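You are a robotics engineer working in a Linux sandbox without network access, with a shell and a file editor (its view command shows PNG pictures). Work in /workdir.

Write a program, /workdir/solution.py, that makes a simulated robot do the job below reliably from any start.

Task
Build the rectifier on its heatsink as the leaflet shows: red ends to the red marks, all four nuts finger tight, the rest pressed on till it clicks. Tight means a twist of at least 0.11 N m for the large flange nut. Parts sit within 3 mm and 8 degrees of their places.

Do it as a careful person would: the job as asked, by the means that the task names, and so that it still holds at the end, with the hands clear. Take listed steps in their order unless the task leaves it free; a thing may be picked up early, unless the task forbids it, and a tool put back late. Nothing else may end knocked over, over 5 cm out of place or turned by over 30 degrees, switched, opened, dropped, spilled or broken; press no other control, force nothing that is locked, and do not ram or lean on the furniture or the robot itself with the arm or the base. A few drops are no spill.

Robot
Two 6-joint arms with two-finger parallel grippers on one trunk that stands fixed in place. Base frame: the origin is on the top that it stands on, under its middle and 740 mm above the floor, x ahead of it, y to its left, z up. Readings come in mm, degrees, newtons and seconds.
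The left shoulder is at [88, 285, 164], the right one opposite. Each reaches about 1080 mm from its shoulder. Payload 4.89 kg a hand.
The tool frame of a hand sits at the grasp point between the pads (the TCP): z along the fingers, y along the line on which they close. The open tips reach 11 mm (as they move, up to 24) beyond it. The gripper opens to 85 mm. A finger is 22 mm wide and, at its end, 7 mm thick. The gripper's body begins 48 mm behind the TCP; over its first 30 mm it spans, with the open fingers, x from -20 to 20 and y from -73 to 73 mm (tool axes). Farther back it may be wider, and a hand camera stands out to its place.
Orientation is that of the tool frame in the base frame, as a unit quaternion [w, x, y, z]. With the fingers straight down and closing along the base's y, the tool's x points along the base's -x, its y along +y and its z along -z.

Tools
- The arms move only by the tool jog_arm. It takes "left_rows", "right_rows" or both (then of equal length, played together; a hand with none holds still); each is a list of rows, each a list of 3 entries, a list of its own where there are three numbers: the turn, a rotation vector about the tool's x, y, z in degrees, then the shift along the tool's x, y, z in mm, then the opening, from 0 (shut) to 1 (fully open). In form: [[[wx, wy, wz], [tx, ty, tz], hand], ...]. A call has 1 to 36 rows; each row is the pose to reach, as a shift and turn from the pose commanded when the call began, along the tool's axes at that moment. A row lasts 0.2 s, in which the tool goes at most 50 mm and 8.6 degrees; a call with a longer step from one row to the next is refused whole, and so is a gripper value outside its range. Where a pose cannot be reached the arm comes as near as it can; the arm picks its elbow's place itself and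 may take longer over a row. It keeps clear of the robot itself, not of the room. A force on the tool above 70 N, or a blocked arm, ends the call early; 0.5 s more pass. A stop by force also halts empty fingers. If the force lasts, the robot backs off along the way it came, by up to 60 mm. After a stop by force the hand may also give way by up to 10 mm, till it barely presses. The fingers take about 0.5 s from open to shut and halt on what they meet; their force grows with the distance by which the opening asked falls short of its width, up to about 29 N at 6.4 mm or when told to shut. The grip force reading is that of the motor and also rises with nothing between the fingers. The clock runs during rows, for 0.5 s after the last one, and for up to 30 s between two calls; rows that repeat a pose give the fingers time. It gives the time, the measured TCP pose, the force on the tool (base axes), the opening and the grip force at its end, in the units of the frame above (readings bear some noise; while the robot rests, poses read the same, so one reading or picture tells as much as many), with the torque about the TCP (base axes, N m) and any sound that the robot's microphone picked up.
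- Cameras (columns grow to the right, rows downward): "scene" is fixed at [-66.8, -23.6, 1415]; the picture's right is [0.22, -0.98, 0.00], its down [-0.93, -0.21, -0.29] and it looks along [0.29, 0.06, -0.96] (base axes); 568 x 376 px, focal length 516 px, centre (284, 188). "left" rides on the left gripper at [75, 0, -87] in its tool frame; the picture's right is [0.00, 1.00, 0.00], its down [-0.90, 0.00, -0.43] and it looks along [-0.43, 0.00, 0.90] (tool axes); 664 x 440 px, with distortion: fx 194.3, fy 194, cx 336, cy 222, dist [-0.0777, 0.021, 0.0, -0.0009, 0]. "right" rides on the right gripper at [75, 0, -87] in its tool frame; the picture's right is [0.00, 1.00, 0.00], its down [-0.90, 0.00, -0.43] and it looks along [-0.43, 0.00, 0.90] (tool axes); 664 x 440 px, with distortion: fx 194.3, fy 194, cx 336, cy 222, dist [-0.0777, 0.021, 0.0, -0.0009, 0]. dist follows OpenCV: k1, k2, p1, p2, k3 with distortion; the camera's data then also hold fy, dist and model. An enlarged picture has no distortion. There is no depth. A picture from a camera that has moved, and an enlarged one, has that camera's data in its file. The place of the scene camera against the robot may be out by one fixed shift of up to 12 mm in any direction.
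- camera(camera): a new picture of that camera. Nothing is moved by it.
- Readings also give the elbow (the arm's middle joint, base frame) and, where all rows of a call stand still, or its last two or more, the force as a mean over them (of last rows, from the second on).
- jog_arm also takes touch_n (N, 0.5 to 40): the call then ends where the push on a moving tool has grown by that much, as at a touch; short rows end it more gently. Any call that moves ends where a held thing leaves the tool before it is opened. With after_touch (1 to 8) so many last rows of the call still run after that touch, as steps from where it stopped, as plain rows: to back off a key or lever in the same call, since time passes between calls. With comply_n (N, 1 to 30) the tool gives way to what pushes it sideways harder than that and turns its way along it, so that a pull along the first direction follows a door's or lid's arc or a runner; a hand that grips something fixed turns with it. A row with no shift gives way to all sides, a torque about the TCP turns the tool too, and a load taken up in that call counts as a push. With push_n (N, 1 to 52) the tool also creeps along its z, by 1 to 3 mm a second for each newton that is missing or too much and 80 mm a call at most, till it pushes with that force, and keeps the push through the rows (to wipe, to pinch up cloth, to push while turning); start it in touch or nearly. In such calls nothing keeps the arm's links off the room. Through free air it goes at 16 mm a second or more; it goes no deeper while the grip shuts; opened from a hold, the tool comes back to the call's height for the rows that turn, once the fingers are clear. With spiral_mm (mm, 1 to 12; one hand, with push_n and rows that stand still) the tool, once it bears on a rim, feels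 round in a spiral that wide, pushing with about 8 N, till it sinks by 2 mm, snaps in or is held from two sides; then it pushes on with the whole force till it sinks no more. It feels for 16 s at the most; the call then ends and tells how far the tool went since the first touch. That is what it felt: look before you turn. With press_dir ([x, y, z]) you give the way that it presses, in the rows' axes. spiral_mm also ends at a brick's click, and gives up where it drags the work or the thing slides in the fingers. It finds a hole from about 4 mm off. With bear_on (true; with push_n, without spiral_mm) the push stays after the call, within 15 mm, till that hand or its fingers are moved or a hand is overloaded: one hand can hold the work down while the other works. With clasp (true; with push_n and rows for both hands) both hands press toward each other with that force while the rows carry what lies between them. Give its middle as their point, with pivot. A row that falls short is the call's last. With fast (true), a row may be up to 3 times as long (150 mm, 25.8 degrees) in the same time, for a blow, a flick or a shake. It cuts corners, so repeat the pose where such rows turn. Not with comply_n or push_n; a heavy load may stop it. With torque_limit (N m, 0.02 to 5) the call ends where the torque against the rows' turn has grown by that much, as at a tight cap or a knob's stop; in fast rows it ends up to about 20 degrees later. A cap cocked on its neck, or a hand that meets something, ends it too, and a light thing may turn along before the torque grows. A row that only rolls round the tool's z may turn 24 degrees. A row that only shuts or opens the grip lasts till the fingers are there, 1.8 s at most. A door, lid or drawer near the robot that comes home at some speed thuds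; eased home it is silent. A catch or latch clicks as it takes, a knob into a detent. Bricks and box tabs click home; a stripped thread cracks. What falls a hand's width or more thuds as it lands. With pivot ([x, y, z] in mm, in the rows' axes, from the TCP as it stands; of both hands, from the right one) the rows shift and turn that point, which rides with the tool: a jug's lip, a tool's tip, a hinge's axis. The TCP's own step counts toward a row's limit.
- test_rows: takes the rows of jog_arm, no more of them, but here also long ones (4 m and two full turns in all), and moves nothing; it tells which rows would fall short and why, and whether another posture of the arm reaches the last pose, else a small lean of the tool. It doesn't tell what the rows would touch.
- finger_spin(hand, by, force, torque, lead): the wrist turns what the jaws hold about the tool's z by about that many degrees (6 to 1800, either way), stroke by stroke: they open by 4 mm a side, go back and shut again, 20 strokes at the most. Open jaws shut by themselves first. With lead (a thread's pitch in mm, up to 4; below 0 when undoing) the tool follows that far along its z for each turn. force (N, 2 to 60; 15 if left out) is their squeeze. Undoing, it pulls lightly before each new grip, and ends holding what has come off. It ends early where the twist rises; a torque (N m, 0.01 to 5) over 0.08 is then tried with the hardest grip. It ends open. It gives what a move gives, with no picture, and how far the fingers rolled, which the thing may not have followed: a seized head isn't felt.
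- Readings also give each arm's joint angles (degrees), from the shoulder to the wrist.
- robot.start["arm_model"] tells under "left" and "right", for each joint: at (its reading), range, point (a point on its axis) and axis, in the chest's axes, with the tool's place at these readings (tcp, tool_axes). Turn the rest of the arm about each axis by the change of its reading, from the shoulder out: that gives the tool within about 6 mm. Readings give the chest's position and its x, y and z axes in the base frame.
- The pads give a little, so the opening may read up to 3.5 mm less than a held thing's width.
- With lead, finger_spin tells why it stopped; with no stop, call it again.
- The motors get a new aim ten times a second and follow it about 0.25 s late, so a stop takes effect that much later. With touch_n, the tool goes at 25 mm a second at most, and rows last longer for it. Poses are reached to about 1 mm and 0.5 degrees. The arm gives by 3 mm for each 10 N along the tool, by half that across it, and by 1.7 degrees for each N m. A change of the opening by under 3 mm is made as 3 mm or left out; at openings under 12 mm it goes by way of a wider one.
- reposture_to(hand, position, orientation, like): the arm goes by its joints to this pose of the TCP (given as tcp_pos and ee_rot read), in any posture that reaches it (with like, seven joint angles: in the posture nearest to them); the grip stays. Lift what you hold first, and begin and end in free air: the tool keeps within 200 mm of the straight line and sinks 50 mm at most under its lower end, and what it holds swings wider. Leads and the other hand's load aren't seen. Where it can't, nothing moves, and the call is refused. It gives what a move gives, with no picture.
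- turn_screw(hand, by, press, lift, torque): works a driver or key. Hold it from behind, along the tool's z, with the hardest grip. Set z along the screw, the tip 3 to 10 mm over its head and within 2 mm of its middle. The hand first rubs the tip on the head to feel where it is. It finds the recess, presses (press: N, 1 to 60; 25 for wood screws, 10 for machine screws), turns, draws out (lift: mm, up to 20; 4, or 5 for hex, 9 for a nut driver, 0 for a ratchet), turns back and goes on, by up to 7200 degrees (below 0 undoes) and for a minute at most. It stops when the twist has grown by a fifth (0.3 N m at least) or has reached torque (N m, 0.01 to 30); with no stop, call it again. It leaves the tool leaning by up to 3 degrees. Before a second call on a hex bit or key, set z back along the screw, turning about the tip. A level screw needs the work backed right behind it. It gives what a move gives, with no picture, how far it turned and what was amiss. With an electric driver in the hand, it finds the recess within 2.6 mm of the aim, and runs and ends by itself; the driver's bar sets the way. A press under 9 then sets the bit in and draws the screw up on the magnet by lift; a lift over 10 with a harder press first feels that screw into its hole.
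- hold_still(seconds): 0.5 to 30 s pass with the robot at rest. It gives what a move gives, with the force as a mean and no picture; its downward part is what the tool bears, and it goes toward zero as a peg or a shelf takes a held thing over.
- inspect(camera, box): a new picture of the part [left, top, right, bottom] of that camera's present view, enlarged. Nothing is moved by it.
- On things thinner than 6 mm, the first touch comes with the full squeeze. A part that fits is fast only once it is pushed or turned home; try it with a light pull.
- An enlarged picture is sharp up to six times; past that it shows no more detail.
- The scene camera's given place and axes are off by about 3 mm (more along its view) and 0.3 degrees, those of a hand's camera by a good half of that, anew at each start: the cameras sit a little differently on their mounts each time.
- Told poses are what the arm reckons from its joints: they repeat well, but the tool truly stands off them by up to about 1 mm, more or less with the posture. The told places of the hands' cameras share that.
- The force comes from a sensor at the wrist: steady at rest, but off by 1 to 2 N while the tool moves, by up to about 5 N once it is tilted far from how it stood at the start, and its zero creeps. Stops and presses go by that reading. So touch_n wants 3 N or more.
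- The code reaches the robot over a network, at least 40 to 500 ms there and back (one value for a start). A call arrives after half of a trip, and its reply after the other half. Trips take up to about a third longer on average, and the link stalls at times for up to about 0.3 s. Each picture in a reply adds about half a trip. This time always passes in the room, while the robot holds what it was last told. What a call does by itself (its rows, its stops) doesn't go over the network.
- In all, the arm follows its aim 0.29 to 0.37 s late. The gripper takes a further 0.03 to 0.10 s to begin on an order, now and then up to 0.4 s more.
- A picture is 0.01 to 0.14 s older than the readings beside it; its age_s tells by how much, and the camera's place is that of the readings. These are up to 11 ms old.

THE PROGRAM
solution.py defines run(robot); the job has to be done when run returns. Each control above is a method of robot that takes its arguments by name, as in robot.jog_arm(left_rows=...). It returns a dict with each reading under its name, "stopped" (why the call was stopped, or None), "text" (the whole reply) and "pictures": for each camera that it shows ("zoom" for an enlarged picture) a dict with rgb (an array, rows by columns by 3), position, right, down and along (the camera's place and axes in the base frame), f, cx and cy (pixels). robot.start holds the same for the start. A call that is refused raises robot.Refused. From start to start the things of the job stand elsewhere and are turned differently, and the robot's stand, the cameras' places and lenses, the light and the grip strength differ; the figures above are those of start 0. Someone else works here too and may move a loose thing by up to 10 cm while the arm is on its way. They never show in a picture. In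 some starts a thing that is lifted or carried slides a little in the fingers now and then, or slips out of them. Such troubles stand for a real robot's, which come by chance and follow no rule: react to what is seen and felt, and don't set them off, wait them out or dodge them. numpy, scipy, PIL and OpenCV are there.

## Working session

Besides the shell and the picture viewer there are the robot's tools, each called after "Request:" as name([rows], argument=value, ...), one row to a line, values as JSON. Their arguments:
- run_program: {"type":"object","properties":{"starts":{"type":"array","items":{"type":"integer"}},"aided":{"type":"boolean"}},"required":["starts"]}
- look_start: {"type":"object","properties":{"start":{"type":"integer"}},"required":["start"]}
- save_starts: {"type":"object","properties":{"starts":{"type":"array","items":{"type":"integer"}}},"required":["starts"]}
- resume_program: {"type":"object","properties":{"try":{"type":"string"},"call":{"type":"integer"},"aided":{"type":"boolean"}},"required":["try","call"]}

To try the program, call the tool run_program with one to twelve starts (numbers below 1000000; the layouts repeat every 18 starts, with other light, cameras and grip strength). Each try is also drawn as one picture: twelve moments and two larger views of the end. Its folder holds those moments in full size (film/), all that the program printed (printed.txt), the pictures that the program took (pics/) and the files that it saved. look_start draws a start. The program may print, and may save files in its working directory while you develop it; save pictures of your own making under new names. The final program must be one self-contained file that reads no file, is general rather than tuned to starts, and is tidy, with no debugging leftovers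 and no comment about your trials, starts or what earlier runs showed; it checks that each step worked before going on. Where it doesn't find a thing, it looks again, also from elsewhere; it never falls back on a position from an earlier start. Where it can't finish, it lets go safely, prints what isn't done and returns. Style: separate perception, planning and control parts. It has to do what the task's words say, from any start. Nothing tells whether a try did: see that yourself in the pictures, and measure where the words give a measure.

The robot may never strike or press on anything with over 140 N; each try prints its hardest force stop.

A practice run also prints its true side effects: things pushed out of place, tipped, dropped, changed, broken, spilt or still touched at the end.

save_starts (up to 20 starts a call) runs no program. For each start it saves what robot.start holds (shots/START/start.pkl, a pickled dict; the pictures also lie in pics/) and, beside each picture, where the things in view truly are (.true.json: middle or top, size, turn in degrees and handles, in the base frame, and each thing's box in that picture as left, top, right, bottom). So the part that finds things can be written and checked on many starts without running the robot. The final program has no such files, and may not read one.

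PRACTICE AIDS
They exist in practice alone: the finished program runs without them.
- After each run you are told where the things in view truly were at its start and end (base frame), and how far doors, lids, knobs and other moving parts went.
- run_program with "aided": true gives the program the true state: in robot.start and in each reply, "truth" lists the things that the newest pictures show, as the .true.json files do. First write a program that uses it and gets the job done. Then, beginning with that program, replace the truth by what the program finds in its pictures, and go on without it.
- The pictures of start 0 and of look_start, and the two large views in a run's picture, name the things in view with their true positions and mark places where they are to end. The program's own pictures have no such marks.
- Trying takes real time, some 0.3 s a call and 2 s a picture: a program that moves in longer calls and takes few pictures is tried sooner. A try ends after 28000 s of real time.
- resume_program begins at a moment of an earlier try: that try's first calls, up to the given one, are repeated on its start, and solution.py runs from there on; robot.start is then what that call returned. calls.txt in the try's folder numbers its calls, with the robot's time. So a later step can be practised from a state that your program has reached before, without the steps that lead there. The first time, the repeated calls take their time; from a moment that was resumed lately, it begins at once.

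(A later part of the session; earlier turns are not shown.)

```bash
cd /workdir && cat src/34_moves.py src/36_lookout.py
```

```text
LEAST_ROOM, LEAST_GAP, BOLD_SLACK = 6.0, 2.0, 18.0
SPIN_ROLLS = (0, 50, 100, 150)


class Hold:
    """A way to hold a part: the tool's pose in the part's frame."""

    def __init__(self, kind, grip, tool, cost=0.0):
        self.kind, self.grip, self.tool, self.cost = kind, grip, tool, cost
        self.load = load_spheres(kind.shape, inverse(tool))
        self.tips = apply(tool, [(x, y * (grip.width / 2 + 12), tip_reach(grip.width) - back)
                                 for x, back in PAD_CORNERS for y in (-1, 1)])

    def tip_height(self, where):
        """How far the finger tips are above the level that the part rests on."""
        return apply(where, self.tips)[:, 2].min() - apply(where, self.kind.shape.hull)[:, 2].min()


PAD_CORNERS = ((-11, 3.4), (-8.4, 0), (8.4, 0), (11, 3.4))


def grip_rotation(grip, sign, slant):
    """The tool's orientation in a part's frame, slanted about the closing line."""
    closing = sign * grip.axis
    return np.array([np.cross(grip.up, closing), closing, -grip.up]).T @ turn(Y * slant)


@functools.lru_cache(maxsize=None)
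def holds(kind, grip, sign, slant):
    """The holds of one orientation in which the pads cover enough and nothing else touches."""
    rotation, found = grip_rotation(grip, sign, slant), []
    across, _, along = ((grip.patch - grip.middle) @ rotation).T
    hand = hand_shape(math.ceil(grip.width + 1))
    for shift in (0, -4, 4, -8, 8):
        for depth in along.max() + 0.05 - np.arange(0, 16, 1.5):
            cover = np.mean((np.abs(across - shift) < 10.5) & (along < depth))
            tool = pose(grip.middle + rotation @ (shift, 0, depth - tip_reach(grip.width)), rotation)
            if cover > grip.cover and shape_gap(hand, tool, kind.shape, np.eye(4), 1.0) > 0:
                found.append(Hold(kind, grip, tool, 3 * (1 - cover) + abs(shift) / 8))
    return sorted(found, key=lambda hold: hold.cost)


def settled(kind, up):
    """The direction that points up once a part, let go on the bench, has tipped over to rest."""
    planes = ConvexHull(kind.shape.hull - kind.shape.centroid).equations
    for _ in range(12):
        up = -planes[np.argmax(planes[:, :3] @ up / planes[:, 3]), :3]
    return up


def release_up(kind, lie, up):
    """The direction, from a lie toward another direction, from which a part still tips safely
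    into that lie. To let it go like that spares the hand a steep lean."""
    axis, tilt = unit(np.cross(lie, up)), 0
    while tilt < 70 and abs(settled(kind, turn(axis * (tilt + 5)) @ lie)[2] - lie[2]) < 0.3:
        tilt += 5
    return turn(axis * max(0.0, tilt - max(10, tilt / 4))) @ lie


class Move:
    """One arm takes a thing in a hold and brings it to a goal, while the other is parked."""

    def __init__(self, side, parking, hold, opening, goal, cost, final):
        self.side, self.parking, self.hold, self.opening = side, parking, hold, opening
        self.goal, self.cost, self.final = goal, cost, final


class Planner:
    """Chooses arms, holds and spots. `active` is the side that is out, `posture` its posture."""

    greatest_lean, slant_step = 52.0, 15

    def __init__(self, bench, linkages, active, posture):
        self.bench, self.linkages, self.active, self.posture = bench, linkages, active, posture
        self.room = known_room(bench)
        self.parked = {(side, k): np.vstack(linkages[other_side(side)].spheres(parking))
                       for side in linkages for k, parking in enumerate(PARKING)}

    def direct(self, thing, step):
        """The move that takes a thing straight to its place, or None."""
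        return self._best_move(thing, self._places(step), step)

    def righting(self, thing):
        """A move that leaves a tumbled thing upright, or else on its side, or None."""
        kind, up = thing.kind, thing.pose[2, :3]
        for lie in sorted(kind.ups, key=lambda lie: -lie[2]):
            if lie[2] > up[2] + 0.5 and angle_between(lie, up) < 125:
                move = self._best_move(thing, self._spots(thing, release_up(kind, lie, up)))
                if move:
                    return move
        return None

    def relay(self, thing, step):
        """A move that rights a thing, or sets it down where it can be righted or taken to its place."""
        lie = nearest_lie(thing.kind, thing.pose)
        follow = functools.partial(self.direct, step=step) if lie is Z else self.righting
        return self.righting(thing) or self._best_move(thing, self._spots(thing, lie), follow=follow)

    def clear_away(self, thing):
        """A neighbour of a thing that can't be taken, and a move that takes it out of the way."""
        neighbours = [(shape_gap(thing.kind.shape, thing.pose, kind.shape, other.pose, 60), other)
                      for kind in KINDS if kind.grips for other in self.bench.known(kind) if other is not thing]
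        for distance, other in sorted(neighbours, key=lambda pair: pair[0]):
            move = distance < 60 and self._best_move(other, self._spots(other, nearest_lie(other.kind, other.pose)))
            if move:
                return other, move
        return None, None

    def unload(self, side, parking, hold, where):
        """The pose on the bench in which to let go of a part that is held at a pose: at rest on a
        free spot if that can be done, else there as it hangs, else straight below."""
        thing, obstacles = Thing(hold.kind, where), self.bench.obstacles()
        for up in (nearest_lie(hold.kind, where), -hold.tool[:3, 2]):
            for _, goal in sorted(self._spots(thing, up, 0), key=lambda goal: goal[0] + gap(goal[1], where)[1] / 40):
                if self._station(side, parking, hold, goal, obstacles)[0] < math.inf:
                    return goal
        return shifted(where, -Z * thing.hull[:, 2].min())

    def working_pose(self, side, parking, step, height, opening):
        """The best pose with the finger tips at a height over the place of a step."""
        grip, place = Grip(X, opening, (0, 0, 0), 0, 0), self.bench.place(step)
        options = []
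        for yaw in range(0, 360, 180 if step.kind is SENSOR else 30):
            tool = pose((0, 0, height + tip_reach(opening)), pointing_down(yaw + 90))
            cost, _ = self._station(side, parking, Hold(step.kind, grip, tool), place, self.bench.obstacles(), (0,))
            roll = self.linkages[side].posture(place @ tool)[5] if cost < math.inf else 0
            options.append((cost, abs(roll), yaw, place @ tool))
        cost, *_, tool = min(options)
        if cost == math.inf:
            raise Setback("there is no room to work on it")
        return tool

    def _places(self, step):
        """The poses that the part may have in its place."""
        period = 30 if step.kind.round else step.kind.period
        return [(0.0, self.bench.place(step) @ pose(rotation=turn(Z * yaw))) for yaw in range(0, 360, period)]

    def _spots(self, thing, up, least_way=60):
        """Free poses on the bench, each with a cost: best in the middle and not far away."""
        bench, shape, spots = self.bench, thing.kind.shape, []
        cells = bench.cells[(bench.looks > 0) & (bench.odds == 1)]
        way = np.linalg.norm(cells[:, :2] - thing.middle[:2], axis=1)
        costs = np.linalg.norm((cells[:, :2] - (350, 0)) / (60, 150), axis=1) + way / 200
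        taken = np.vstack([apply(where, other.points)[::5, :2] for other, where in bench.obstacles(thing)])
        for k in np.argsort(costs):
            if (way[k] >= least_way and all(np.linalg.norm(cells[k] - spot) > 60 for _, spot in spots)
                    and np.linalg.norm(taken - cells[k, :2], axis=1).min() > shape.radius * 0.8 + 30
                    and not self._under_leaflet(cells[k])):
                spots.append((costs[k], cells[k]))
            if len(spots) == 6:
                break
        return [(cost, resting(thing.kind, up, yaw, spot)) for cost, spot in spots for yaw in range(0, 360, 45)]

    def _under_leaflet(self, point):
        return self.room.clearance(np.r_[point + 30 * Z, 0][None]) < 30

    def _best_move(self, thing, goals, step=None, follow=None):
        """The cheapest move of a thing to one of the goals (cost, pose). With a step, the goals
        are its places. `follow` plans a next move, which has to be possible from the goal."""
        obstacles, best = self.bench.obstacles(thing), None
        take = functools.lru_cache(maxsize=None)(
            lambda side, parking, hold: self._take(side, parking, hold, thing.pose, obstacles))
        follows = functools.lru_cache(maxsize=None)(
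            lambda number: self._follows(thing, goals[number][1], follow))
        options = self._options(thing, goals, step)
        for parking in range(len(PARKING)):
            for least, side, orientation, number in options:
                if best and least > best.cost - 0.2 or not best and follows.cache_info().misses > 5:
                    break
                goal = goals[number][1]
                for hold in self._usable(holds(*orientation), thing.pose, goal, step):
                    cost, opening = take(side, parking, hold)
                    cost += least + hold.cost
                    if cost < (best.cost if best else math.inf):
                        cost += self._station(side, parking, hold, goal, obstacles, (10, 6), step)[0]
                    if cost < (best.cost if best else math.inf) and (not follow or follows(number)):
                        best = Move(side, parking, hold, opening, goal, cost, step is not None)
            if best:
                break
        return best

    @staticmethod
    def _follows(thing, where, follow):
        there, thing.pose = thing.pose, where
        move = follow(thing)
        thing.pose = there
        return move is not None

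    @staticmethod
    def _usable(candidates, start, goal, step):
        """The best hold of each sideways shift that keeps the tips off what the part rests on.
        Where it is only set down on the bench, they may touch that a little before it does."""
        best, least = {}, 1.8 if step else -2.0
        for hold in candidates:
            shift = round((hold.tool[:3, 3] - hold.grip.middle) @ hold.tool[:3, 0])
            if shift not in best and hold.tip_height(start) > 1.8 and hold.tip_height(goal) > least:
                best[shift] = hold
        return [hold for shift, hold in best.items() if not (shift and step and step.kind.round)]

    def _options(self, thing, goals, step):
        """(least cost, side, orientation of the hold, number of the goal), cheapest first."""
        kind, options = thing.kind, []
        for (rank, grip), sign in itertools.product(enumerate(kind.grips), (1, -1)):
            for slant in (0,) if step else range(-180, 180, self.slant_step):
                rotation = grip_rotation(grip, sign, slant)
                orientation = (kind, grip, sign, slant)
                starts = self._rough_costs(thing.pose, grip, rotation, True)
                for number, (cost, goal) in enumerate(goals if starts else ()):
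                    ends = self._rough_costs(goal, grip, rotation, False)
                    options += [(cost + starts[side] + ends[side] + (rank // 6 if kind.round else rank),
                                 side, orientation, number) for side in starts if side in ends]
        return sorted(options, key=lambda option: option[0])

    def _rough_costs(self, where, grip, rotation, first):
        """For the arms that can reach a grip: the cost of leaning, of rolling and of getting there."""
        rotation = where[:3, :3] @ rotation
        if -rotation[2, 2] < math.cos(math.radians(self.greatest_lean)) or abs(rotation[2, 1]) > 0.72:
            return {}
        lean = angle_between(rotation[:, 2], -Z)
        tool = pose(apply(where, grip.middle) - 18 * rotation[:, 2], rotation)
        costs = {}
        for side, linkage in self.linkages.items():
            posture = linkage.posture(tool)
            if linkage.allows(posture):
                costs[side] = lean / 8 + (posture[5] / 130) ** 2
                if first:
                    costs[side] += abs(posture[5] - self.posture[5]) / 150 if side == self.active else 2.0
                    costs[side] += 3 * max(0.0, -rotation[2, 0])
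        return costs

    def _take(self, side, parking, hold, where, obstacles):
        return self._station(side, parking, hold, where, obstacles)

    def _station(self, side, parking, hold, where, obstacles, plays=(16, 11, 7), step=None, bold=False):
        """The cost of taking or leaving a part at a pose (inf where that can't be done), and the
        opening to do it with: the part's width and the greatest play that there is room for.
        If `bold`, the hand may come nearer to the arms' links and to other things."""
        slack, least_gap = (BOLD_SLACK * TO_LINKS, 0.0) if bold else (0.0, LEAST_GAP)
        tool, linkage = where @ hold.tool, self.linkages[side]
        empty = Space(linkage, self.room, self.parked[side, parking])
        loaded = Space(linkage, self.room, self.parked[side, parking], hold.load)
        posture = linkage.posture(tool)
        gaps = empty.gaps(posture, False)
        room = (gaps + slack).min()
        if room > LEAST_ROOM:
            lifted = loaded.lifted(tool, 40) if bold else loaded.hover(tool, Z, 40)
            room = min(room, empty.clearance(linkage.posture(empty.hover(tool, -tool[:3, 2], 60)), False),
                       (loaded.gaps(linkage.posture(lifted), False) + slack).min())
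        mishaps = self.bench.mishaps_near(side, tool)
        if room <= LEAST_ROOM or mishaps > 1:
            return math.inf, None
        cost = 5 * ramp(room, 22, LEAST_ROOM) ** 2 + 5 * mishaps + max(0.0, LEAST_ROOM - gaps.min())
        if step and step.fastening == "screw":
            sweep = min(empty.clearance(np.r_[posture[:5], roll * linkage.mirror[1]], False) for roll in SPIN_ROLLS)
            cost += 12 * ramp(sweep, 20, -10)
        options = [(math.inf, None)]
        for rank, play in enumerate(plays):
            opening = min(FULL_OPENING, round(hold.grip.width + play))
            hand = hand_shape(opening)
            nearest = min(apply(tool, hand.hull[hand.hull[:, 2] < -10])[:, 2].min() - 4,
                          *(shape_gap(hand, tool, shape, there, 7.0) for shape, there in obstacles))
            if nearest > least_gap:
                options.append((cost + 0.7 * rank + max(0.0, 6 - nearest) * (not step), opening))
            if nearest > (least_gap if step else 6):
                break
        return min(options)


class BoldPlanner(Planner):
    """For a part in a tight spot: it tries more and steeper holds with less room round the fingers,
    and leaves it to the robot to stop short where the hand would come too near its links."""

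    greatest_lean, slant_step = 62.0, 5

    def _take(self, side, parking, hold, where, obstacles):
        cost, opening = self._station(side, parking, hold, where, obstacles, bold=True)
        for back in (15, 35) if opening else ():
            there = shifted(where, -back * (where @ hold.tool)[:3, 2])
            if min(shape_gap(hold.kind.shape, there, *other) for other in obstacles) < -1:
                return math.inf, None
        return cost, opening


def other_side(side):
    return "left" if side == "right" else "right"


LOOKOUT_HEIGHT, LOOKOUT_YAWS = 390.0, (0, 90, -90, 180)
TILE = 280.0


def in_sight(view, spheres, covers, points):
    """Which points on the bench show from above in a hand camera's whole picture."""
    lengths = np.linalg.norm(points - view.eye, axis=1)
    seen = view.contains(view.project(points), 12) & (view.eye[2] - points[:, 2] > 0.68 * lengths)
    centres, radii = spheres[:, :3] - view.eye, spheres[:, 3:] + 12
    below = centres[:, 2] < -60
    along = centres[below] @ unit(points[seen] - view.eye).T
    seen[seen] = ((centres[below] ** 2).sum(1)[:, None] - along ** 2 > radii[below] ** 2).all(0)
    for shape, where in covers:
        back = inverse(where)
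        seen[seen] = ~shape.hides(apply(back, points[seen]), apply(back, view.eye))
    return seen


def seen_from(planner, lenses, side, tool, points):
    """Which points a hand's camera would see with the tool at a pose: none, if it can't be there.
    `lenses` gives for a side the function that predicts its picture."""
    bench, linkage = planner.bench, planner.linkages[side]
    space, posture = Space(linkage, planner.room, planner.parked[side, 0]), linkage.posture(tool)
    if space.clearance(posture) < TRAVEL_MARGIN:
        return np.zeros(len(points), bool)
    spheres = np.vstack([MAST, space.other, *linkage.spheres(posture)[:3]])
    covers = [(fingers_shape(round(FULL_OPENING)), tool), (HEATSINK_BODY, bench.heatsink)]
    covers += [] if bench.leaflet is None else [(LEAFLET, bench.leaflet)]
    return in_sight(lenses[side](tool), spheres, covers, points)


def best_lookout(planner, lenses, used):
    """The side and tool pose, not yet used, from which most is seen of what is still wanted."""
    bench, wanted, options = planner.bench, planner.bench.wanted(), []
    chosen = wanted > 0.01 * wanted.max()
    for side, x, y, yaw in itertools.product(lenses, (-150, -40, 70), range(-360, 481, 120), LOOKOUT_YAWS):
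        tool = pose((*(bench.heatsink[:2, 3] + (x, y)), LOOKOUT_HEIGHT), pointing_down(yaw))
        if all(max(gap(tool, old)) > 20 for old in used):
            seen = seen_from(planner, lenses, side, tool, bench.cells[chosen])
            worth = (1.0 if side == planner.active else 0.8) * (1 - abs(yaw) / 1200)
            options.append((worth * wanted[chosen][seen].sum(), side, tool))
    return max(options, key=lambda option: option[0])[1:]


def best_stands(planner, lenses, spot, reach, bearing):
    """The side and two tool poses that look down on a spot from either side, about along a bearing."""
    points, options = spot + np.c_[np.r_[circle(reach), circle(reach / 2)], np.zeros(48)], []
    for side, yaw, swing, rise, aside in itertools.product(lenses, LOOKOUT_YAWS, (0, 60, 120), (0, 80),
                                                           (0, 0.3)):
        height, rotation = 230 + 1.3 * reach + rise, pointing_down(yaw)
        middle = spot + height * (Z + aside * unit((300, 0.1, 0) - spot * (1, 1, 0)))
        way = 0.17 * height * turn(Z * (bearing + swing)) @ X
        tools = [pose(middle + k * way - lenses[side](pose(rotation=rotation)).eye, rotation) for k in (-1, 1)]
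        seen = np.prod([seen_from(planner, lenses, side, tool, points).mean() for tool in tools])
        cost = (side != planner.active) + abs(yaw) / 180 + swing / 120 + rise / 80 + aside * 3
        options.append((seen * (1 - 0.05 * cost), side, tools))
    seen, side, tools = max(options, key=lambda option: option[0])
    if not seen:
        raise Setback("there is nowhere to look from")
    return side, tools


def tiles_over(points, weights):
    """The corners of the squares that take in most of the weighted points."""
    order = np.argsort(-weights)
    chosen = points[order[:np.searchsorted(np.cumsum(weights[order]), 0.95 * weights.sum()) + 1], :2]
    low, high = chosen.min(0) - 40, chosen.max(0) + 40
    counts = np.ceil((high - low) / TILE).astype(int)
    size = (high - low) / counts
    return low, high, [np.c_[oblong(*size, *(low + size * np.add(index, 0.5))), np.zeros(4)]
                       for index in np.ndindex(*counts)]
```

```bash
cd /workdir && cat src/40_control.py src/42_crew.py; cat dev/h_fault2.py dev/p4.py dev/res.py dev/trace.py
```

```text
# ======================================================================================
# Control: moving the arms and taking pictures
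# ======================================================================================

POSE_SCATTER = np.diag(np.square([0.4] * 3 + [0.2] * 3))
SHORTFALL = 4.0


class Arm:
    """One arm with its gripper and camera. The rows of a call count from the commanded pose,
    which is not told, so `aim` estimates it from the rows given and the poses measured."""

    def __init__(self, robot, side):
        self.robot, self.side = robot, side
        self.linkage = Linkage(robot.start["arm_model"][side], np.array(robot.start["chest position"]))
        self.read(robot.start)
        self.hand = min(1.0, self.width / FULL_OPENING)
        self.forget_aim()
        self.lens = View(robot.start["pictures"][side])
        self.lens_on_tool = inverse(self.tool) @ self.lens.told
        self.mount, self.mount_share, self.calibrations = np.eye(4), 0.0, 0
        self.hold = None

    def read(self, reply):
        self.reply = reply
        w, x, y, z = reply[self.side + "_ee_rot"]
        self.tool = pose(reply[self.side + "_tcp_pos"], Rotation.from_quat([x, y, z, w]).as_matrix())
        self.width = max(0.0, reply[self.side + "_grip_width"])
        self.force = np.array(reply[self.side + "_wrist_force"], float)
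        return reply

    def call(self, name, **arguments):
        try:
            return getattr(self.robot, name)(**arguments)
        except self.robot.Refused as refusal:
            self.forget_aim()
            raise Setback(f"{name} was refused: {refusal}") from refusal

    @property
    def holding(self):
        """Whether the shut fingers stand as far apart as the part that they should hold is wide."""
        width = self.hold.grip.width if self.hold else math.inf
        return self.hand == 0 and max(width - 4.5, 0.4 * width) < self.width < width + 3.5

    @property
    def load(self):
        """The pose of the part in the hand."""
        return self.tool @ inverse(self.hold.tool)

    @property
    def calibrated(self):
        return self.mount_share > 0.8 or self.calibrations > 3

    @property
    def posture(self):
        return self.linkage.posture(self.tool)

    def forget_aim(self):
        self.aim, self.doubt = self.tool.copy(), POSE_SCATTER.copy()

    def _learn_aim(self, target):
        carry = np.eye(6)
        carry[:3, 3:] = np.radians(np.cross(np.eye(3), target[:3, 3] - self.aim[:3, 3]).T)
        doubt = carry @ self.doubt @ carry.T + 0.01 * POSE_SCATTER
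        miss = np.r_[self.tool[:3, 3] - target[:3, 3], turn_vector(self.tool[:3, :3] @ target[:3, :3].T)]
        if np.linalg.norm(self.force) > 4.0:
            self.aim, self.doubt = target, doubt
        elif miss @ np.linalg.solve(doubt + POSE_SCATTER, miss) > 40:
            self.forget_aim()
        else:
            gain = doubt @ np.linalg.inv(doubt + POSE_SCATTER)
            self.aim, self.doubt = nudged(target, gain @ miss, target[:3, 3]), doubt - gain @ doubt

    def jog(self, poses, **options):
        """One call through the poses. Tells whether it ran to its end."""
        steps = [inverse(self.aim) @ target for target in poses]
        rows = [[turn_vector(step).tolist(), step[:3, 3].tolist(), self.hand] for step in steps]
        reply = self.read(self.call("jog_arm", **{self.side + "_rows": rows}, **options))
        if reply["stopped"] or "push_n" in options or "comply_n" in options:
            self.forget_aim()
        else:
            self._learn_aim(poses[-1])
        return not reply["stopped"]

    def follow(self, poses, **options):
        """Goes through the poses in as many calls as it takes. Tells whether all ran."""
        poses = list(poses)
        while poses:
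            count = 1
            while count < min(36, len(poses)) and gap(self.aim, poses[count])[1] < 150:
                count += 1
            if not self.jog(poses[:count], **options):
                return False
            if count < len(poses) and gap(self.tool, poses[count])[0] > 48:
                return False
            poses = poses[count:]
        return True

    def slide(self, target, step=30.0, **options):
        """Goes straight to a pose."""
        distance, angle = gap(self.aim, target)
        count = max(1, math.ceil(max(distance / step, angle / 7.5)))
        swing = turn_vector(self.aim[:3, :3].T @ target[:3, :3])
        return self.follow([pose(self.aim[:3, 3] + share * (target[:3, 3] - self.aim[:3, 3]),
                                 self.aim[:3, :3] @ turn(share * swing))
                            for share in np.arange(1, count + 1) / count], **options)

    def move(self, target, step=30.0):
        """Goes straight to a pose through what should be free air."""
        self._arrive(self.slide(target, step), target)

    def travel(self, poses):
        self._arrive(self.follow(poses), poses[-1])

    def _arrive(self, ran, target):
        if ran and SHORTFALL < max(gap(self.tool, target)) < 25:
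            self.forget_aim()
            ran = self.slide(target, 15.0)
        self._check(ran, target)

    def _check(self, ran, target):
        if self.hold and not self.holding:
            raise Setback("the part has left the fingers")
        if not ran:
            raise Setback(f"the {self.side} arm was stopped: {self.reply['stopped']}", 2)
        if max(gap(self.tool, target)) > SHORTFALL:
            raise Setback(f"the {self.side} arm fell short of its pose", 2)

    def feel(self, target, force=4.0, step=3.0):
        """Goes gently toward a pose. Tells whether it touched something on the way."""
        touched = not self.slide(target, step, touch_n=force)
        self._check(True, self.tool if touched else target)
        return touched

    def press(self, force, rows=4, **options):
        """Pushes along the fingers where the tool stands. Tells whether something clicked."""
        self.jog([self.aim] * rows, push_n=force, **options)
        return bool(re.search(r"heard:.*(snap|click)", self.reply["text"]))

    def twist(self, angle, pivot, force):
        """Turns the tool clockwise about the vertical through a point, and pushes meanwhile."""
        self.jog([nudged(self.aim, np.r_[0, 0, 0, -Z * part], pivot) for part in np.arange(7.5, angle + 1, 7.5)],
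                 push_n=force)

    def spin(self, angle, torque):
        """Turns a nut with the fingers. Gives how far they rolled, and why they stopped early."""
        reply = self.read(self.call("finger_spin", hand=self.side, by=angle, force=15, torque=torque,
                                    lead=PITCH))
        self.forget_aim()
        self.hand = min(1.0, self.width / FULL_OPENING)
        rolled = re.search(r"fingers rolled: (-?[\d.]+)", reply["text"])
        return abs(float(rolled.group(1))) if rolled else 0.0, reply["stopped"]

    def set_opening(self, width):
        """The opening for the rows to come."""
        self.hand = float(np.clip(width / FULL_OPENING, 0, 1))

    def open_to(self, width):
        self.set_opening(width)
        self.jog([self.aim])

    def calibrate(self):
        """Finds how the camera sits on the hand, from the pads at several openings."""
        hand, views = self.hand, []
        for width in (44, 32, 20):
            self.open_to(width)
            self.read(self.call("hold_still", seconds=0.5))
            views.append(self.look_at(apply(self.tool, pads_shape(self.width).hull)))
        fit = fit_mount(views)
        if fit.share > max(self.mount_share, 0.5):
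            self.mount, self.mount_share = fit.pose, fit.share
        self.calibrations += 1
        self.open_to(hand * FULL_OPENING)

    def predicted_view(self, tool):
        """The hand's whole picture as it would be with the tool at a pose."""
        view = copy.copy(self.lens)
        view.told, view.mount = tool @ self.lens_on_tool, self.mount
        return view

    def _view(self, picture):
        view = View(picture, self.mount, opening=self.width)
        view.tool = view.told @ inverse(self.lens_on_tool)
        return view

    def look(self, box=None):
        """A picture of the whole view, or an enlarged one of a box in it."""
        if box is None:
            return self._view(self.call("camera", camera=self.side)["pictures"][self.side])
        return self._view(self.call("inspect", camera=self.side, box=box)["pictures"]["zoom"])

    def look_at(self, points, margin=8.0):
        """An enlarged picture that just takes in the points, with a margin in mm."""
        whole = self.predicted_view(self.tool)
        pixels, size = whole.project(points), np.array([whole.width, whole.height], float)
        low, high = np.clip(pixels.min(0), 0, size), np.clip(pixels.max(0), 0, size)
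        extent = high - low + 2 * margin * whole.scale(np.mean(points, 0))
        half = size / 2 * np.clip((extent / size).max(), 1 / 6, 1)
        middle = np.clip((low + high) / 2, half, size - half)
        return self.look([int(round(v)) for v in (*(middle - half), *(middle + half))])


class Crew:
    """Both arms: one is out at a time, while the other is parked."""

    def __init__(self, robot):
        self.arms = {side: Arm(robot, side) for side in ("left", "right")}
        self.linkages = {side: arm.linkage for side, arm in self.arms.items()}
        self.lenses = {side: arm.predicted_view for side, arm in self.arms.items()}
        self.arm, self.parking, self.room = self.arms["right"], 0, unknown_room()

    @property
    def clock(self):
        return max(arm.reply["clock"] for arm in self.arms.values())

    def space(self, arm=None):
        arm = arm or self.arm
        other = self.arms[other_side(arm.side)]
        return Space(arm.linkage, self.room, np.vstack(other.linkage.spheres(other.posture)),
                     arm.hold.load if arm.hold else None)

    def spheres(self):
        """The robot as it stands, but for the hand that is out."""
        return np.vstack([MAST, self.space().other, *self.arm.linkage.spheres(self.arm.posture)[:3]])

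    def _reach(self, arm, posture):
        """Takes an arm to a posture. Tells whether there was a way."""
        if posture is not None and np.abs(arm.posture - posture).max() < 2:
            return True
        path = None if posture is None else self.space(arm).path(arm.linkage.posture(arm.aim), posture)
        if path is not None:
            arm.travel([arm.linkage.tool(step) for step in path])
        return path is not None

    def has_room(self, tool):
        """Whether the links of the arm that is out are clear of everything with the tool at a pose."""
        return self.space().clearance(self.arm.linkage.posture(tool), False) > 1

    def go(self, tool):
        """Takes the arm that is out to a pose in free air."""
        if not (self.has_room(tool) and self._reach(self.arm, self.arm.linkage.posture(tool))):
            raise Setback(f"the {self.arm.side} arm has no free way", 2)
        if not self.arm.calibrated and not self.arm.hold:
            self.arm.calibrate()

    def go_before(self, tool):
        """Brings the empty hand to where it goes in along its fingers."""
        self.go(self.space().hover(tool, -tool[:3, 2], 60))

    def go_over(self, tool):
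        """Brings the loaded hand to where it goes straight down."""
        self.go(self.space().hover(tool, Z, 40))

    def back_out(self, least=0):
        """Takes the hand out of the work: up with a load, else back along its fingers."""
        arm, space = self.arm, self.space()
        goal = space.lifted(arm.aim, least) if arm.hold else space.hover(arm.aim, -arm.aim[:3, 2], least)
        if gap(goal, arm.aim)[0] > 1:
            arm.move(goal)

    def use(self, side, parking=0):
        """Parks the other arm, so that this one can go out."""
        arm, other = self.arms[side], self.arms[other_side(side)]
        if not (self._reach(other, PARKING[parking])
                or self._reach(arm, PARKING[0]) and self._reach(other, PARKING[parking])):
            raise Setback(f"the {other.side} arm has no way to park", 1)
        self.arm, self.parking = arm, parking

    def raise_hands(self):
        for arm in self.arms.values():
            if arm.tool[2, 3] < LOOKOUT_HEIGHT:
                arm.slide(shifted(arm.aim, Z * (LOOKOUT_HEIGHT - arm.tool[2, 3])), 40)

    def park(self):
        self._reach(self.arm, PARKING[0])


def HOOK(job):
    install=job.install; seen=set(); rng=np.random.default_rng(int(abs(job.arm.tool[1,3])*1000+job.arm.lens.rgb.sum()%1000))
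    def faulty(step,variant):
        if step.name in seen or step.name in SKIP: return install(step,variant)
        seen.add(step.name); arm,b=job.arm,job.bench; over=rng.random()<WORK
        for k in range(60):
            spot=rng.uniform(-1,1,2)*(95,60) if over else rng.uniform((-220,-150),(220,60))
            if not over and abs(spot[0])<130+step.kind.shape.radius/2 and abs(spot[1])<95+step.kind.shape.radius/2: continue
            lean=0 if over else rng.uniform(25,50); ax=turn(Z*rng.uniform(0,360))@X
            R=turn(ax*lean)@arm.load[:3,:3]
            goal=pose(apply(b.heatsink,np.r_[spot,-30])-R@step.kind.shape.middle,R)
            try: job.crew.go_over(goal@arm.hold.tool); break
            except Setback: pass
        tr('DROP',step.name,'over work' if over else 'bench',f2(arm.load[:3,3])); arm.open_to(FULL_OPENING); arm.set_opening(0); arm.move(shifted(arm.aim,Z*20),5)
    job.install=faulty
    job.run()
WORK=0.4; SKIP=()
__name__='x'; exec(open('/workdir/dev/p1.py').read())
def why(b,thing,top=3):
    kind=thing.kind; P=Planner(b,LK,'right',LK['right'].posture(pose((275,-60,390),pointing_down(0)))); rows=[]; obs=b.obstacles(thing)
    for gi,grip in enumerate(kind.grips):
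      for sign in (1,-1):
        for slant in range(-180,180,15):
            R=grip_rotation(grip,sign,slant)
            for side in P._rough_costs(thing.pose,grip,R,True):
                for h in P._usable(holds(kind,grip,sign,slant),thing.pose,thing.pose,None):
                    T=thing.pose@h.tool; lk=LK[side]; e=Space(lk,P.room,P.parked[side,0]); l=Space(lk,P.room,P.parked[side,0],h.load)
                    g=np.min([e.gaps(lk.posture(T),False),e.gaps(lk.posture(e.hover(T,-T[:3,2],60)),False),l.gaps(lk.posture(l.hover(T,-T[:3,2],40)),False)],0)
                    hand=hand_shape(round(grip.width+7)); gs=[shape_gap(hand,T,s,p,7.0) for s,p in obs]
                    rows.append((min(g.min()-6,min(gs)-2),side,gi,sign,slant,g.round(),round(min(gs),1),int(np.argmin(gs)),round(angle_between(T[:3,2],-Z))))
    rows.sort(key=lambda r:-r[0])
    print('   heatsink',b.heatsink[:2,3].round(),'thing',thing.middle.round(),round(heading(thing.pose[:3,1])),len(rows),'ok',sum(r[0]>0 for r in rows))
    for r in rows[:top]: print('     ',round(r[0],1),*r[1:])
def state(run,start,call):
    st=pickle.load(open(glob.glob(f'/workdir/runs/{run:03d}_start{start}*/states.pkl')[0],'rb')); st=st[max(c for c in st if c<=call)]
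    b=Bench(st['H']); b.leaflet=st['leaflet']; b.done=st['done']; b.looks[:]=st['looks']; b.loose=[Thing(kind_of(k),*r) for k,*r in st['loose']]; return b
"""build solution.py for resuming: run start call [hookfile]"""
import sys,pickle,subprocess,glob
run,start,call=int(sys.argv[1]),sys.argv[2],int(sys.argv[3])
st=pickle.load(open(glob.glob(f'/workdir/runs/{run:03d}_start{start}*/states.pkl')[0],'rb'))[call]; st['call']=call
open('/workdir/dev/_resume.py','w').write(f'RESUME={pickle.dumps(st)!r}\n')
subprocess.run(['python3','/workdir/dev/build.py','/workdir/dev/trace.py','/workdir/dev/_resume.py']+sys.argv[4:])
# ---- development tracing
import pickle, time, traceback, builtins
np.set_printoptions(precision=2,suppress=True,linewidth=200)
LOG=[]; TRUTH=[None]; TRACE=open('trace.txt','w'); CLOCK=[0.0]
T0=[time.time()]
class Watchdog(Exception): pass
def tr(*a):
    if time.time()-T0[0]>3000: T0[0]+=600; raise Watchdog('real time is up')
    TRACE.write(f'[{CLOCK[0]:6.1f}] '+' '.join(str(x) for x in a)+'\n'); TRACE.flush()
def print(*a):
    tr('PRINT',*a)
    if not str(a[0]).endswith(': done'): builtins.print(f'[{CLOCK[0]:.0f}]',' '.join(str(x) for x in a)[:130])
def f2(a): return np.round(np.asarray(a,float),2).tolist()
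def vid(view): return getattr(view,'number',None)
_view=Arm._view
def _v(self,picture):
    v=_view(self,picture); v.number=len(LOG)
    LOG.append(dict(tag='',arm=self.side,clock=CLOCK[0],view=dict(jpg=cv2.imencode('.jpg',v.rgb[...,::-1],[1,96,cv2.IMWRITE_JPEG_SAMPLING_FACTOR,cv2.IMWRITE_JPEG_SAMPLING_FACTOR_444])[1],told=v.told,focal=v.focal,centre=v.centre,distortion=v.distortion,tool=v.tool,opening=v.opening,mount=v.mount),calls=[],truth=TRUTH[0]))
    return v
Arm._view=_v
_call=Arm.call; NCALL=[0]
def _c(self,name,**a):
    r=_call(self,name,**a); NCALL[0]+=1
    if 'clock' in r: CLOCK[0]=r['clock']
    TRUTH[0]=r.get('truth')
    if name not in ('camera','inspect'):
        extra=[l[:160] for l in r['text'].split('\n') if l.strip() and not l.startswith(('clock','left_','right_','chest')) and 'joints allow' not in l and 'head pan' not in l and not (r['stopped'] and r['stopped'] in l)]
        opts={k:v for k,v in a.items() if 'rows' not in k and k!='hand'}
        if opts or extra or r['stopped'] or VERBOSE:
            s=self.side; tr(f'  #{NCALL[0]}',name,s[0],len(a.get(s+'_rows',[])),opts,r[s+'_tcp_pos'],'F',r[s+'_wrist_force'],'w',r[s+'_grip_width'],(r['stopped'] or '')[:90],*extra)
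    return r
Arm.call=_c; VERBOSE=False
def kname(x): return x.name if isinstance(x,Kind) else ('T',x.kind.name,x.pose.copy(),x.quality) if isinstance(x,Thing) else x
def note(view,name,**d):
    e=LOG[view.number]; e['tag']+=name+' '; e['calls'].append((name,d))
def diff(a,b,shape,axes=np.eye(3)): return f2(axes.T@(apply(a,shape.middle)-apply(b,shape.middle))),f2(axes.T@turn_vector(a[:3,:3]@b[:3,:3].T))
def wrapf(name,after):
    f=globals()[name]
    def g(*a,**k):
        r=f(*a,**k); after(r,*a,**k); return r
    globals()[name]=g
wrapf('fit_mount',lambda r,vs:([note(v,'pads') for v in vs],tr(' mount',vid(vs[0]),f2(r.pose[:3,3]),f2(turn_vector(r.pose)),round(r.share,2))))
wrapf('examine',lambda r,v,t,ks,tu,sp,fx:(note(v,'examine',kind=t.kind.name,start=t.pose.copy(),pose=r.pose if r else None,spheres=sp.astype('f4')),tr(' examine',vid(v),t.kind.name,f2(t.middle),r and (round(r.quality,2),diff(r.pose,t.pose,t.kind.shape),'up',f2(r.pose[2,:3])))))
wrapf('find_stray',lambda r,ss:([note(s.view,'stray',kind=s.kind.name,H=s.bench.heatsink,done=s.bench.done,pose=r and r.pose,spheres=s.spheres.astype('f4'),spot=s.spot,reach=s.reach) for s in ss],tr(' SEARCH',[vid(s.view) for s in ss],ss[0].kind.name,f2(ss[0].spot),r and (f2(r.middle),'up',f2(r.pose[2,:3])))))
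_si=Search.__init__
def _s(self,view,spheres,bench,kind,spot,reach): _si(self,view,spheres,bench,kind,spot,reach); self.spheres,self.spot,self.reach=spheres,spot,reach
Search.__init__=_s
wrapf('fit_lying',lambda r,v,t,w:(note(v,'lying',kind=t.kind.name,start=t.pose.copy(),pose=r.pose),tr(' lying',vid(v),round(r.share,2),diff(r.pose,t.pose,t.kind.shape))))
wrapf('fit_held',lambda r,v,k,h:(note(v,'held',kind=k.name,start=v.tool@h,pose=r.pose),tr(' held',vid(v),round(r.share,2),diff(r.pose,v.tool@h,k.shape,v.tool[:3,:3]))))
wrapf('fit_work',lambda r,v,d,H,c,dist:(note(v,'work',done=d,start=H,pose=r.pose),tr(' work',vid(v),round(r.share,2),r.count,diff(r.pose,H,HEATSINK),f2(r.pose[:3,3]))))
wrapf('fit_placed',lambda r,v,k,p,o:(note(v,'placed',kind=k.name,start=p,pose=r.pose),tr(' placed',vid(v),round(r.share,2),diff(r.pose,p,k.shape))))
def wrapm(cls,name,before=None,after=None):
    f=getattr(cls,name)
    def g(self,*a,**k):
        if before: before(self,*a,**k)
        r=f(self,*a,**k)
        if after: after(self,r,*a,**k)
        return r
    setattr(cls,name,g)
def things(b): return ' '.join(f"{t.kind.name.split()[0 if 'sleeved' in t.kind.name else -1][:4]}{t.quality:.2f}@{t.middle[0]:.0f},{t.middle[1]:.0f}"+(f't{angle_between(t.pose[:3,2],Z):.0f}' if t.pose[2,2]<.99 else '') for t in b.loose)
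def _plan(self,r,low,high,tiles):
    first=len(LOG)-1-len(tiles); LOG[first]['tag']+='plan '; LOG[first]['calls'].append(('plan',dict(low=low,high=high,n=1+len(tiles),spheres=self.crew.spheres().astype('f4'),H=self.bench and self.bench.heatsink,done=self.bench and self.bench.done)))
    tr('plan view',first,self.arm.side,f2(self.arm.tool[:3,3]),round(heading(-self.arm.tool[:3,0])),low.round(),high.round(),len(tiles))
wrapm(Job,'plan_view',after=_plan)
wrapm(Job,'take_in',after=lambda s,r,*a:tr(' known',things(s.bench),'leaflet',s.bench.leaflet is not None and f2(s.bench.leaflet[:2,3]),'unseen',round(((s.bench.looks<=0)*s.bench.odds).sum()/s.bench.odds.sum(),2)))
wrapm(Job,'choose',after=lambda s,r,t,st:tr('move',st.name,r[0].kind.name,f2(r[0].middle),r[1].side,'park',r[1].parking,'grip',r[0].kind.grips.index(r[1].hold.grip),'open',r[1].opening,'cost',round(r[1].cost,1),'lean',round(angle_between((r[0].pose@r[1].hold.tool)[:3,2],-Z)),'final' if r[1].final else f2(r[1].goal[:3,3])))
STATES={}
if 'BoldPlanner' in globals(): wrapm(BoldPlanner,'_best_move',after=lambda s,r,t,*a,**k:type(s) is BoldPlanner and r and not r.final and builtins.print(f'[{CLOCK[0]:.0f}] bold',t.kind.name,t.middle[:2].round(),r.side,round(r.cost)))
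def _state(s,step):
    b=s.bench; STATES[NCALL[0]]=dict(H=b.heatsink,leaflet=b.leaflet,done=b.done,looks=b.looks.copy(),loose=[(t.kind.name,t.pose,t.quality,t.stray) for t in b.loose],lost={k.name:v for k,v in b.lost.items()},mounts={k:(a.mount,a.calibrated) for k,a in s.crew.arms.items()},side=s.arm.side,parking=s.crew.parking)
    tr(f'== attempt {step.name} after call {NCALL[0]}')
wrapm(Job,'attempt',before=_state)
RESUME=None; HOOK=None
def run(robot):
    try:
        if RESUME:
            if 'left' not in robot.start.get('pictures',{}) or 'right' not in robot.start['pictures']:
                robot.start['pictures']={c:robot.camera(camera=c)['pictures'][c] for c in ('left','right')}; NCALL[0]+=2
            st=pickle.loads(RESUME); NCALL[0]+=st['call']; job=Job(robot); b=job.bench=Bench(st['H']); K={k.name:k for k in KINDS}
            b.leaflet=st['leaflet']; b.leaflet_finder.best=lambda:st['leaflet']; b.done=st['done']; b.looks[:]=st['looks']; b.loose=[Thing(K[k],*r) for k,*r in st['loose']]; b.lost={K[k]:v for k,v in st.get('lost',{}).items()}
            for k,(m,c) in st['mounts'].items(): job.crew.arms[k].mount,job.crew.arms[k].mount_share=m,0.9*c
            job.crew.arm=job.crew.arms[st['side']]; job.crew.parking=st['parking']; job.planner()
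            job.find_heatsink=job.survey=lambda:True
        else: job=Job(robot)
        if HOOK: HOOK(job)
        else: job.run()
    except Exception:
        tr(traceback.format_exc()); builtins.print(traceback.format_exc()[-700:])
    finally:
        pickle.dump(LOG,open('log.pkl','wb')); pickle.dump(STATES,open('states.pkl','wb'))
```

```bash
cd /workdir && for s in 9 4 44; do echo == $s; ls runs/039_start$s | head; grep -n "attempt\|no way\|drop" runs/039_start$s/trace.txt | tail -14 | cut -c1-200; done
```

```text
== 9
calls.txt
film
film.png
log.pkl
pics
printed.txt
solution.py
states.pkl
trace.txt
304:[1442.2] PRINT red link: no way to take the red sleeved link
305:[1442.2] == attempt red link after call 498
309:[1477.0] PRINT red link: no way to take the red sleeved link
310:[1477.0] == attempt red link after call 502
314:[1511.6] PRINT red link: no way to take the red sleeved link
315:[1511.6] == attempt red link after call 506
319:[1546.2] PRINT red link: no way to take the red sleeved link
320:[1546.2] == attempt red link after call 510
329:[1625.0] PRINT red link: no way to take the red sleeved link
330:[1625.0] == attempt red link after call 524
334:[1659.7] PRINT red link: no way to take the red sleeved link
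335:[1659.7] == attempt red link after call 528
344:    self.persist(step.name, functools.partial(self.attempt, step))
351:  File "solution.py", line 2508, in attempt
== 4
calls.txt
film
film.png
log.pkl
pics
printed.txt
solution.py
states.pkl
trace.txt
394:[1900.7] PRINT nut 3: no way to take the large flange nut
395:[1900.7] == attempt nut 3 after call 623
399:[1935.4] PRINT nut 3: no way to take the large flange nut
400:[1935.4] == attempt nut 3 after call 627
404:[1970.3] PRINT nut 3: no way to take the large flange nut
405:[1970.3] == attempt nut 3 after call 631
409:[2005.0] PRINT nut 3: no way to take the large flange nut
410:[2005.0] == attempt nut 3 after call 635
414:[2039.9] PRINT nut 3: no way to take the large flange nut
415:[2039.9] == attempt nut 3 after call 639
419:[2075.0] PRINT nut 3: no way to take the large flange nut
420:[2075.0] == attempt nut 3 after call 643
429:    self.persist(step.name, functools.partial(self.attempt, step))
436:  File "solution.py", line 2508, in attempt
== 44
calls.txt
film
film.png
log.pkl
pics
printed.txt
solution.py
states.pkl
trace.txt
367:[1357.7] == attempt nut 4 after call 643
378:[1377.0] == attempt nut 4 after call 664
394:[1439.9] PRINT nut 4: no way to take the large flange nut
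395:[1439.9] == attempt nut 4 after call 706
419:[1541.3] == attempt nut 4 after call 775
442:[1631.7] == attempt nut 4 after call 857
465:[1709.1] == attempt nut 4 after call 916
489:[1775.7] == attempt nut 4 after call 955
511:[1843.7] == attempt nut 4 after call 1000
533:[1907.1] == attempt nut 4 after call 1038
555:[1977.4] == attempt nut 4 after call 1078
577:[2047.9] == attempt nut 4 after call 1122
599:[2111.4] == attempt nut 4 after call 1158
621:[2173.4] == attempt nut 4 after call 1197
```

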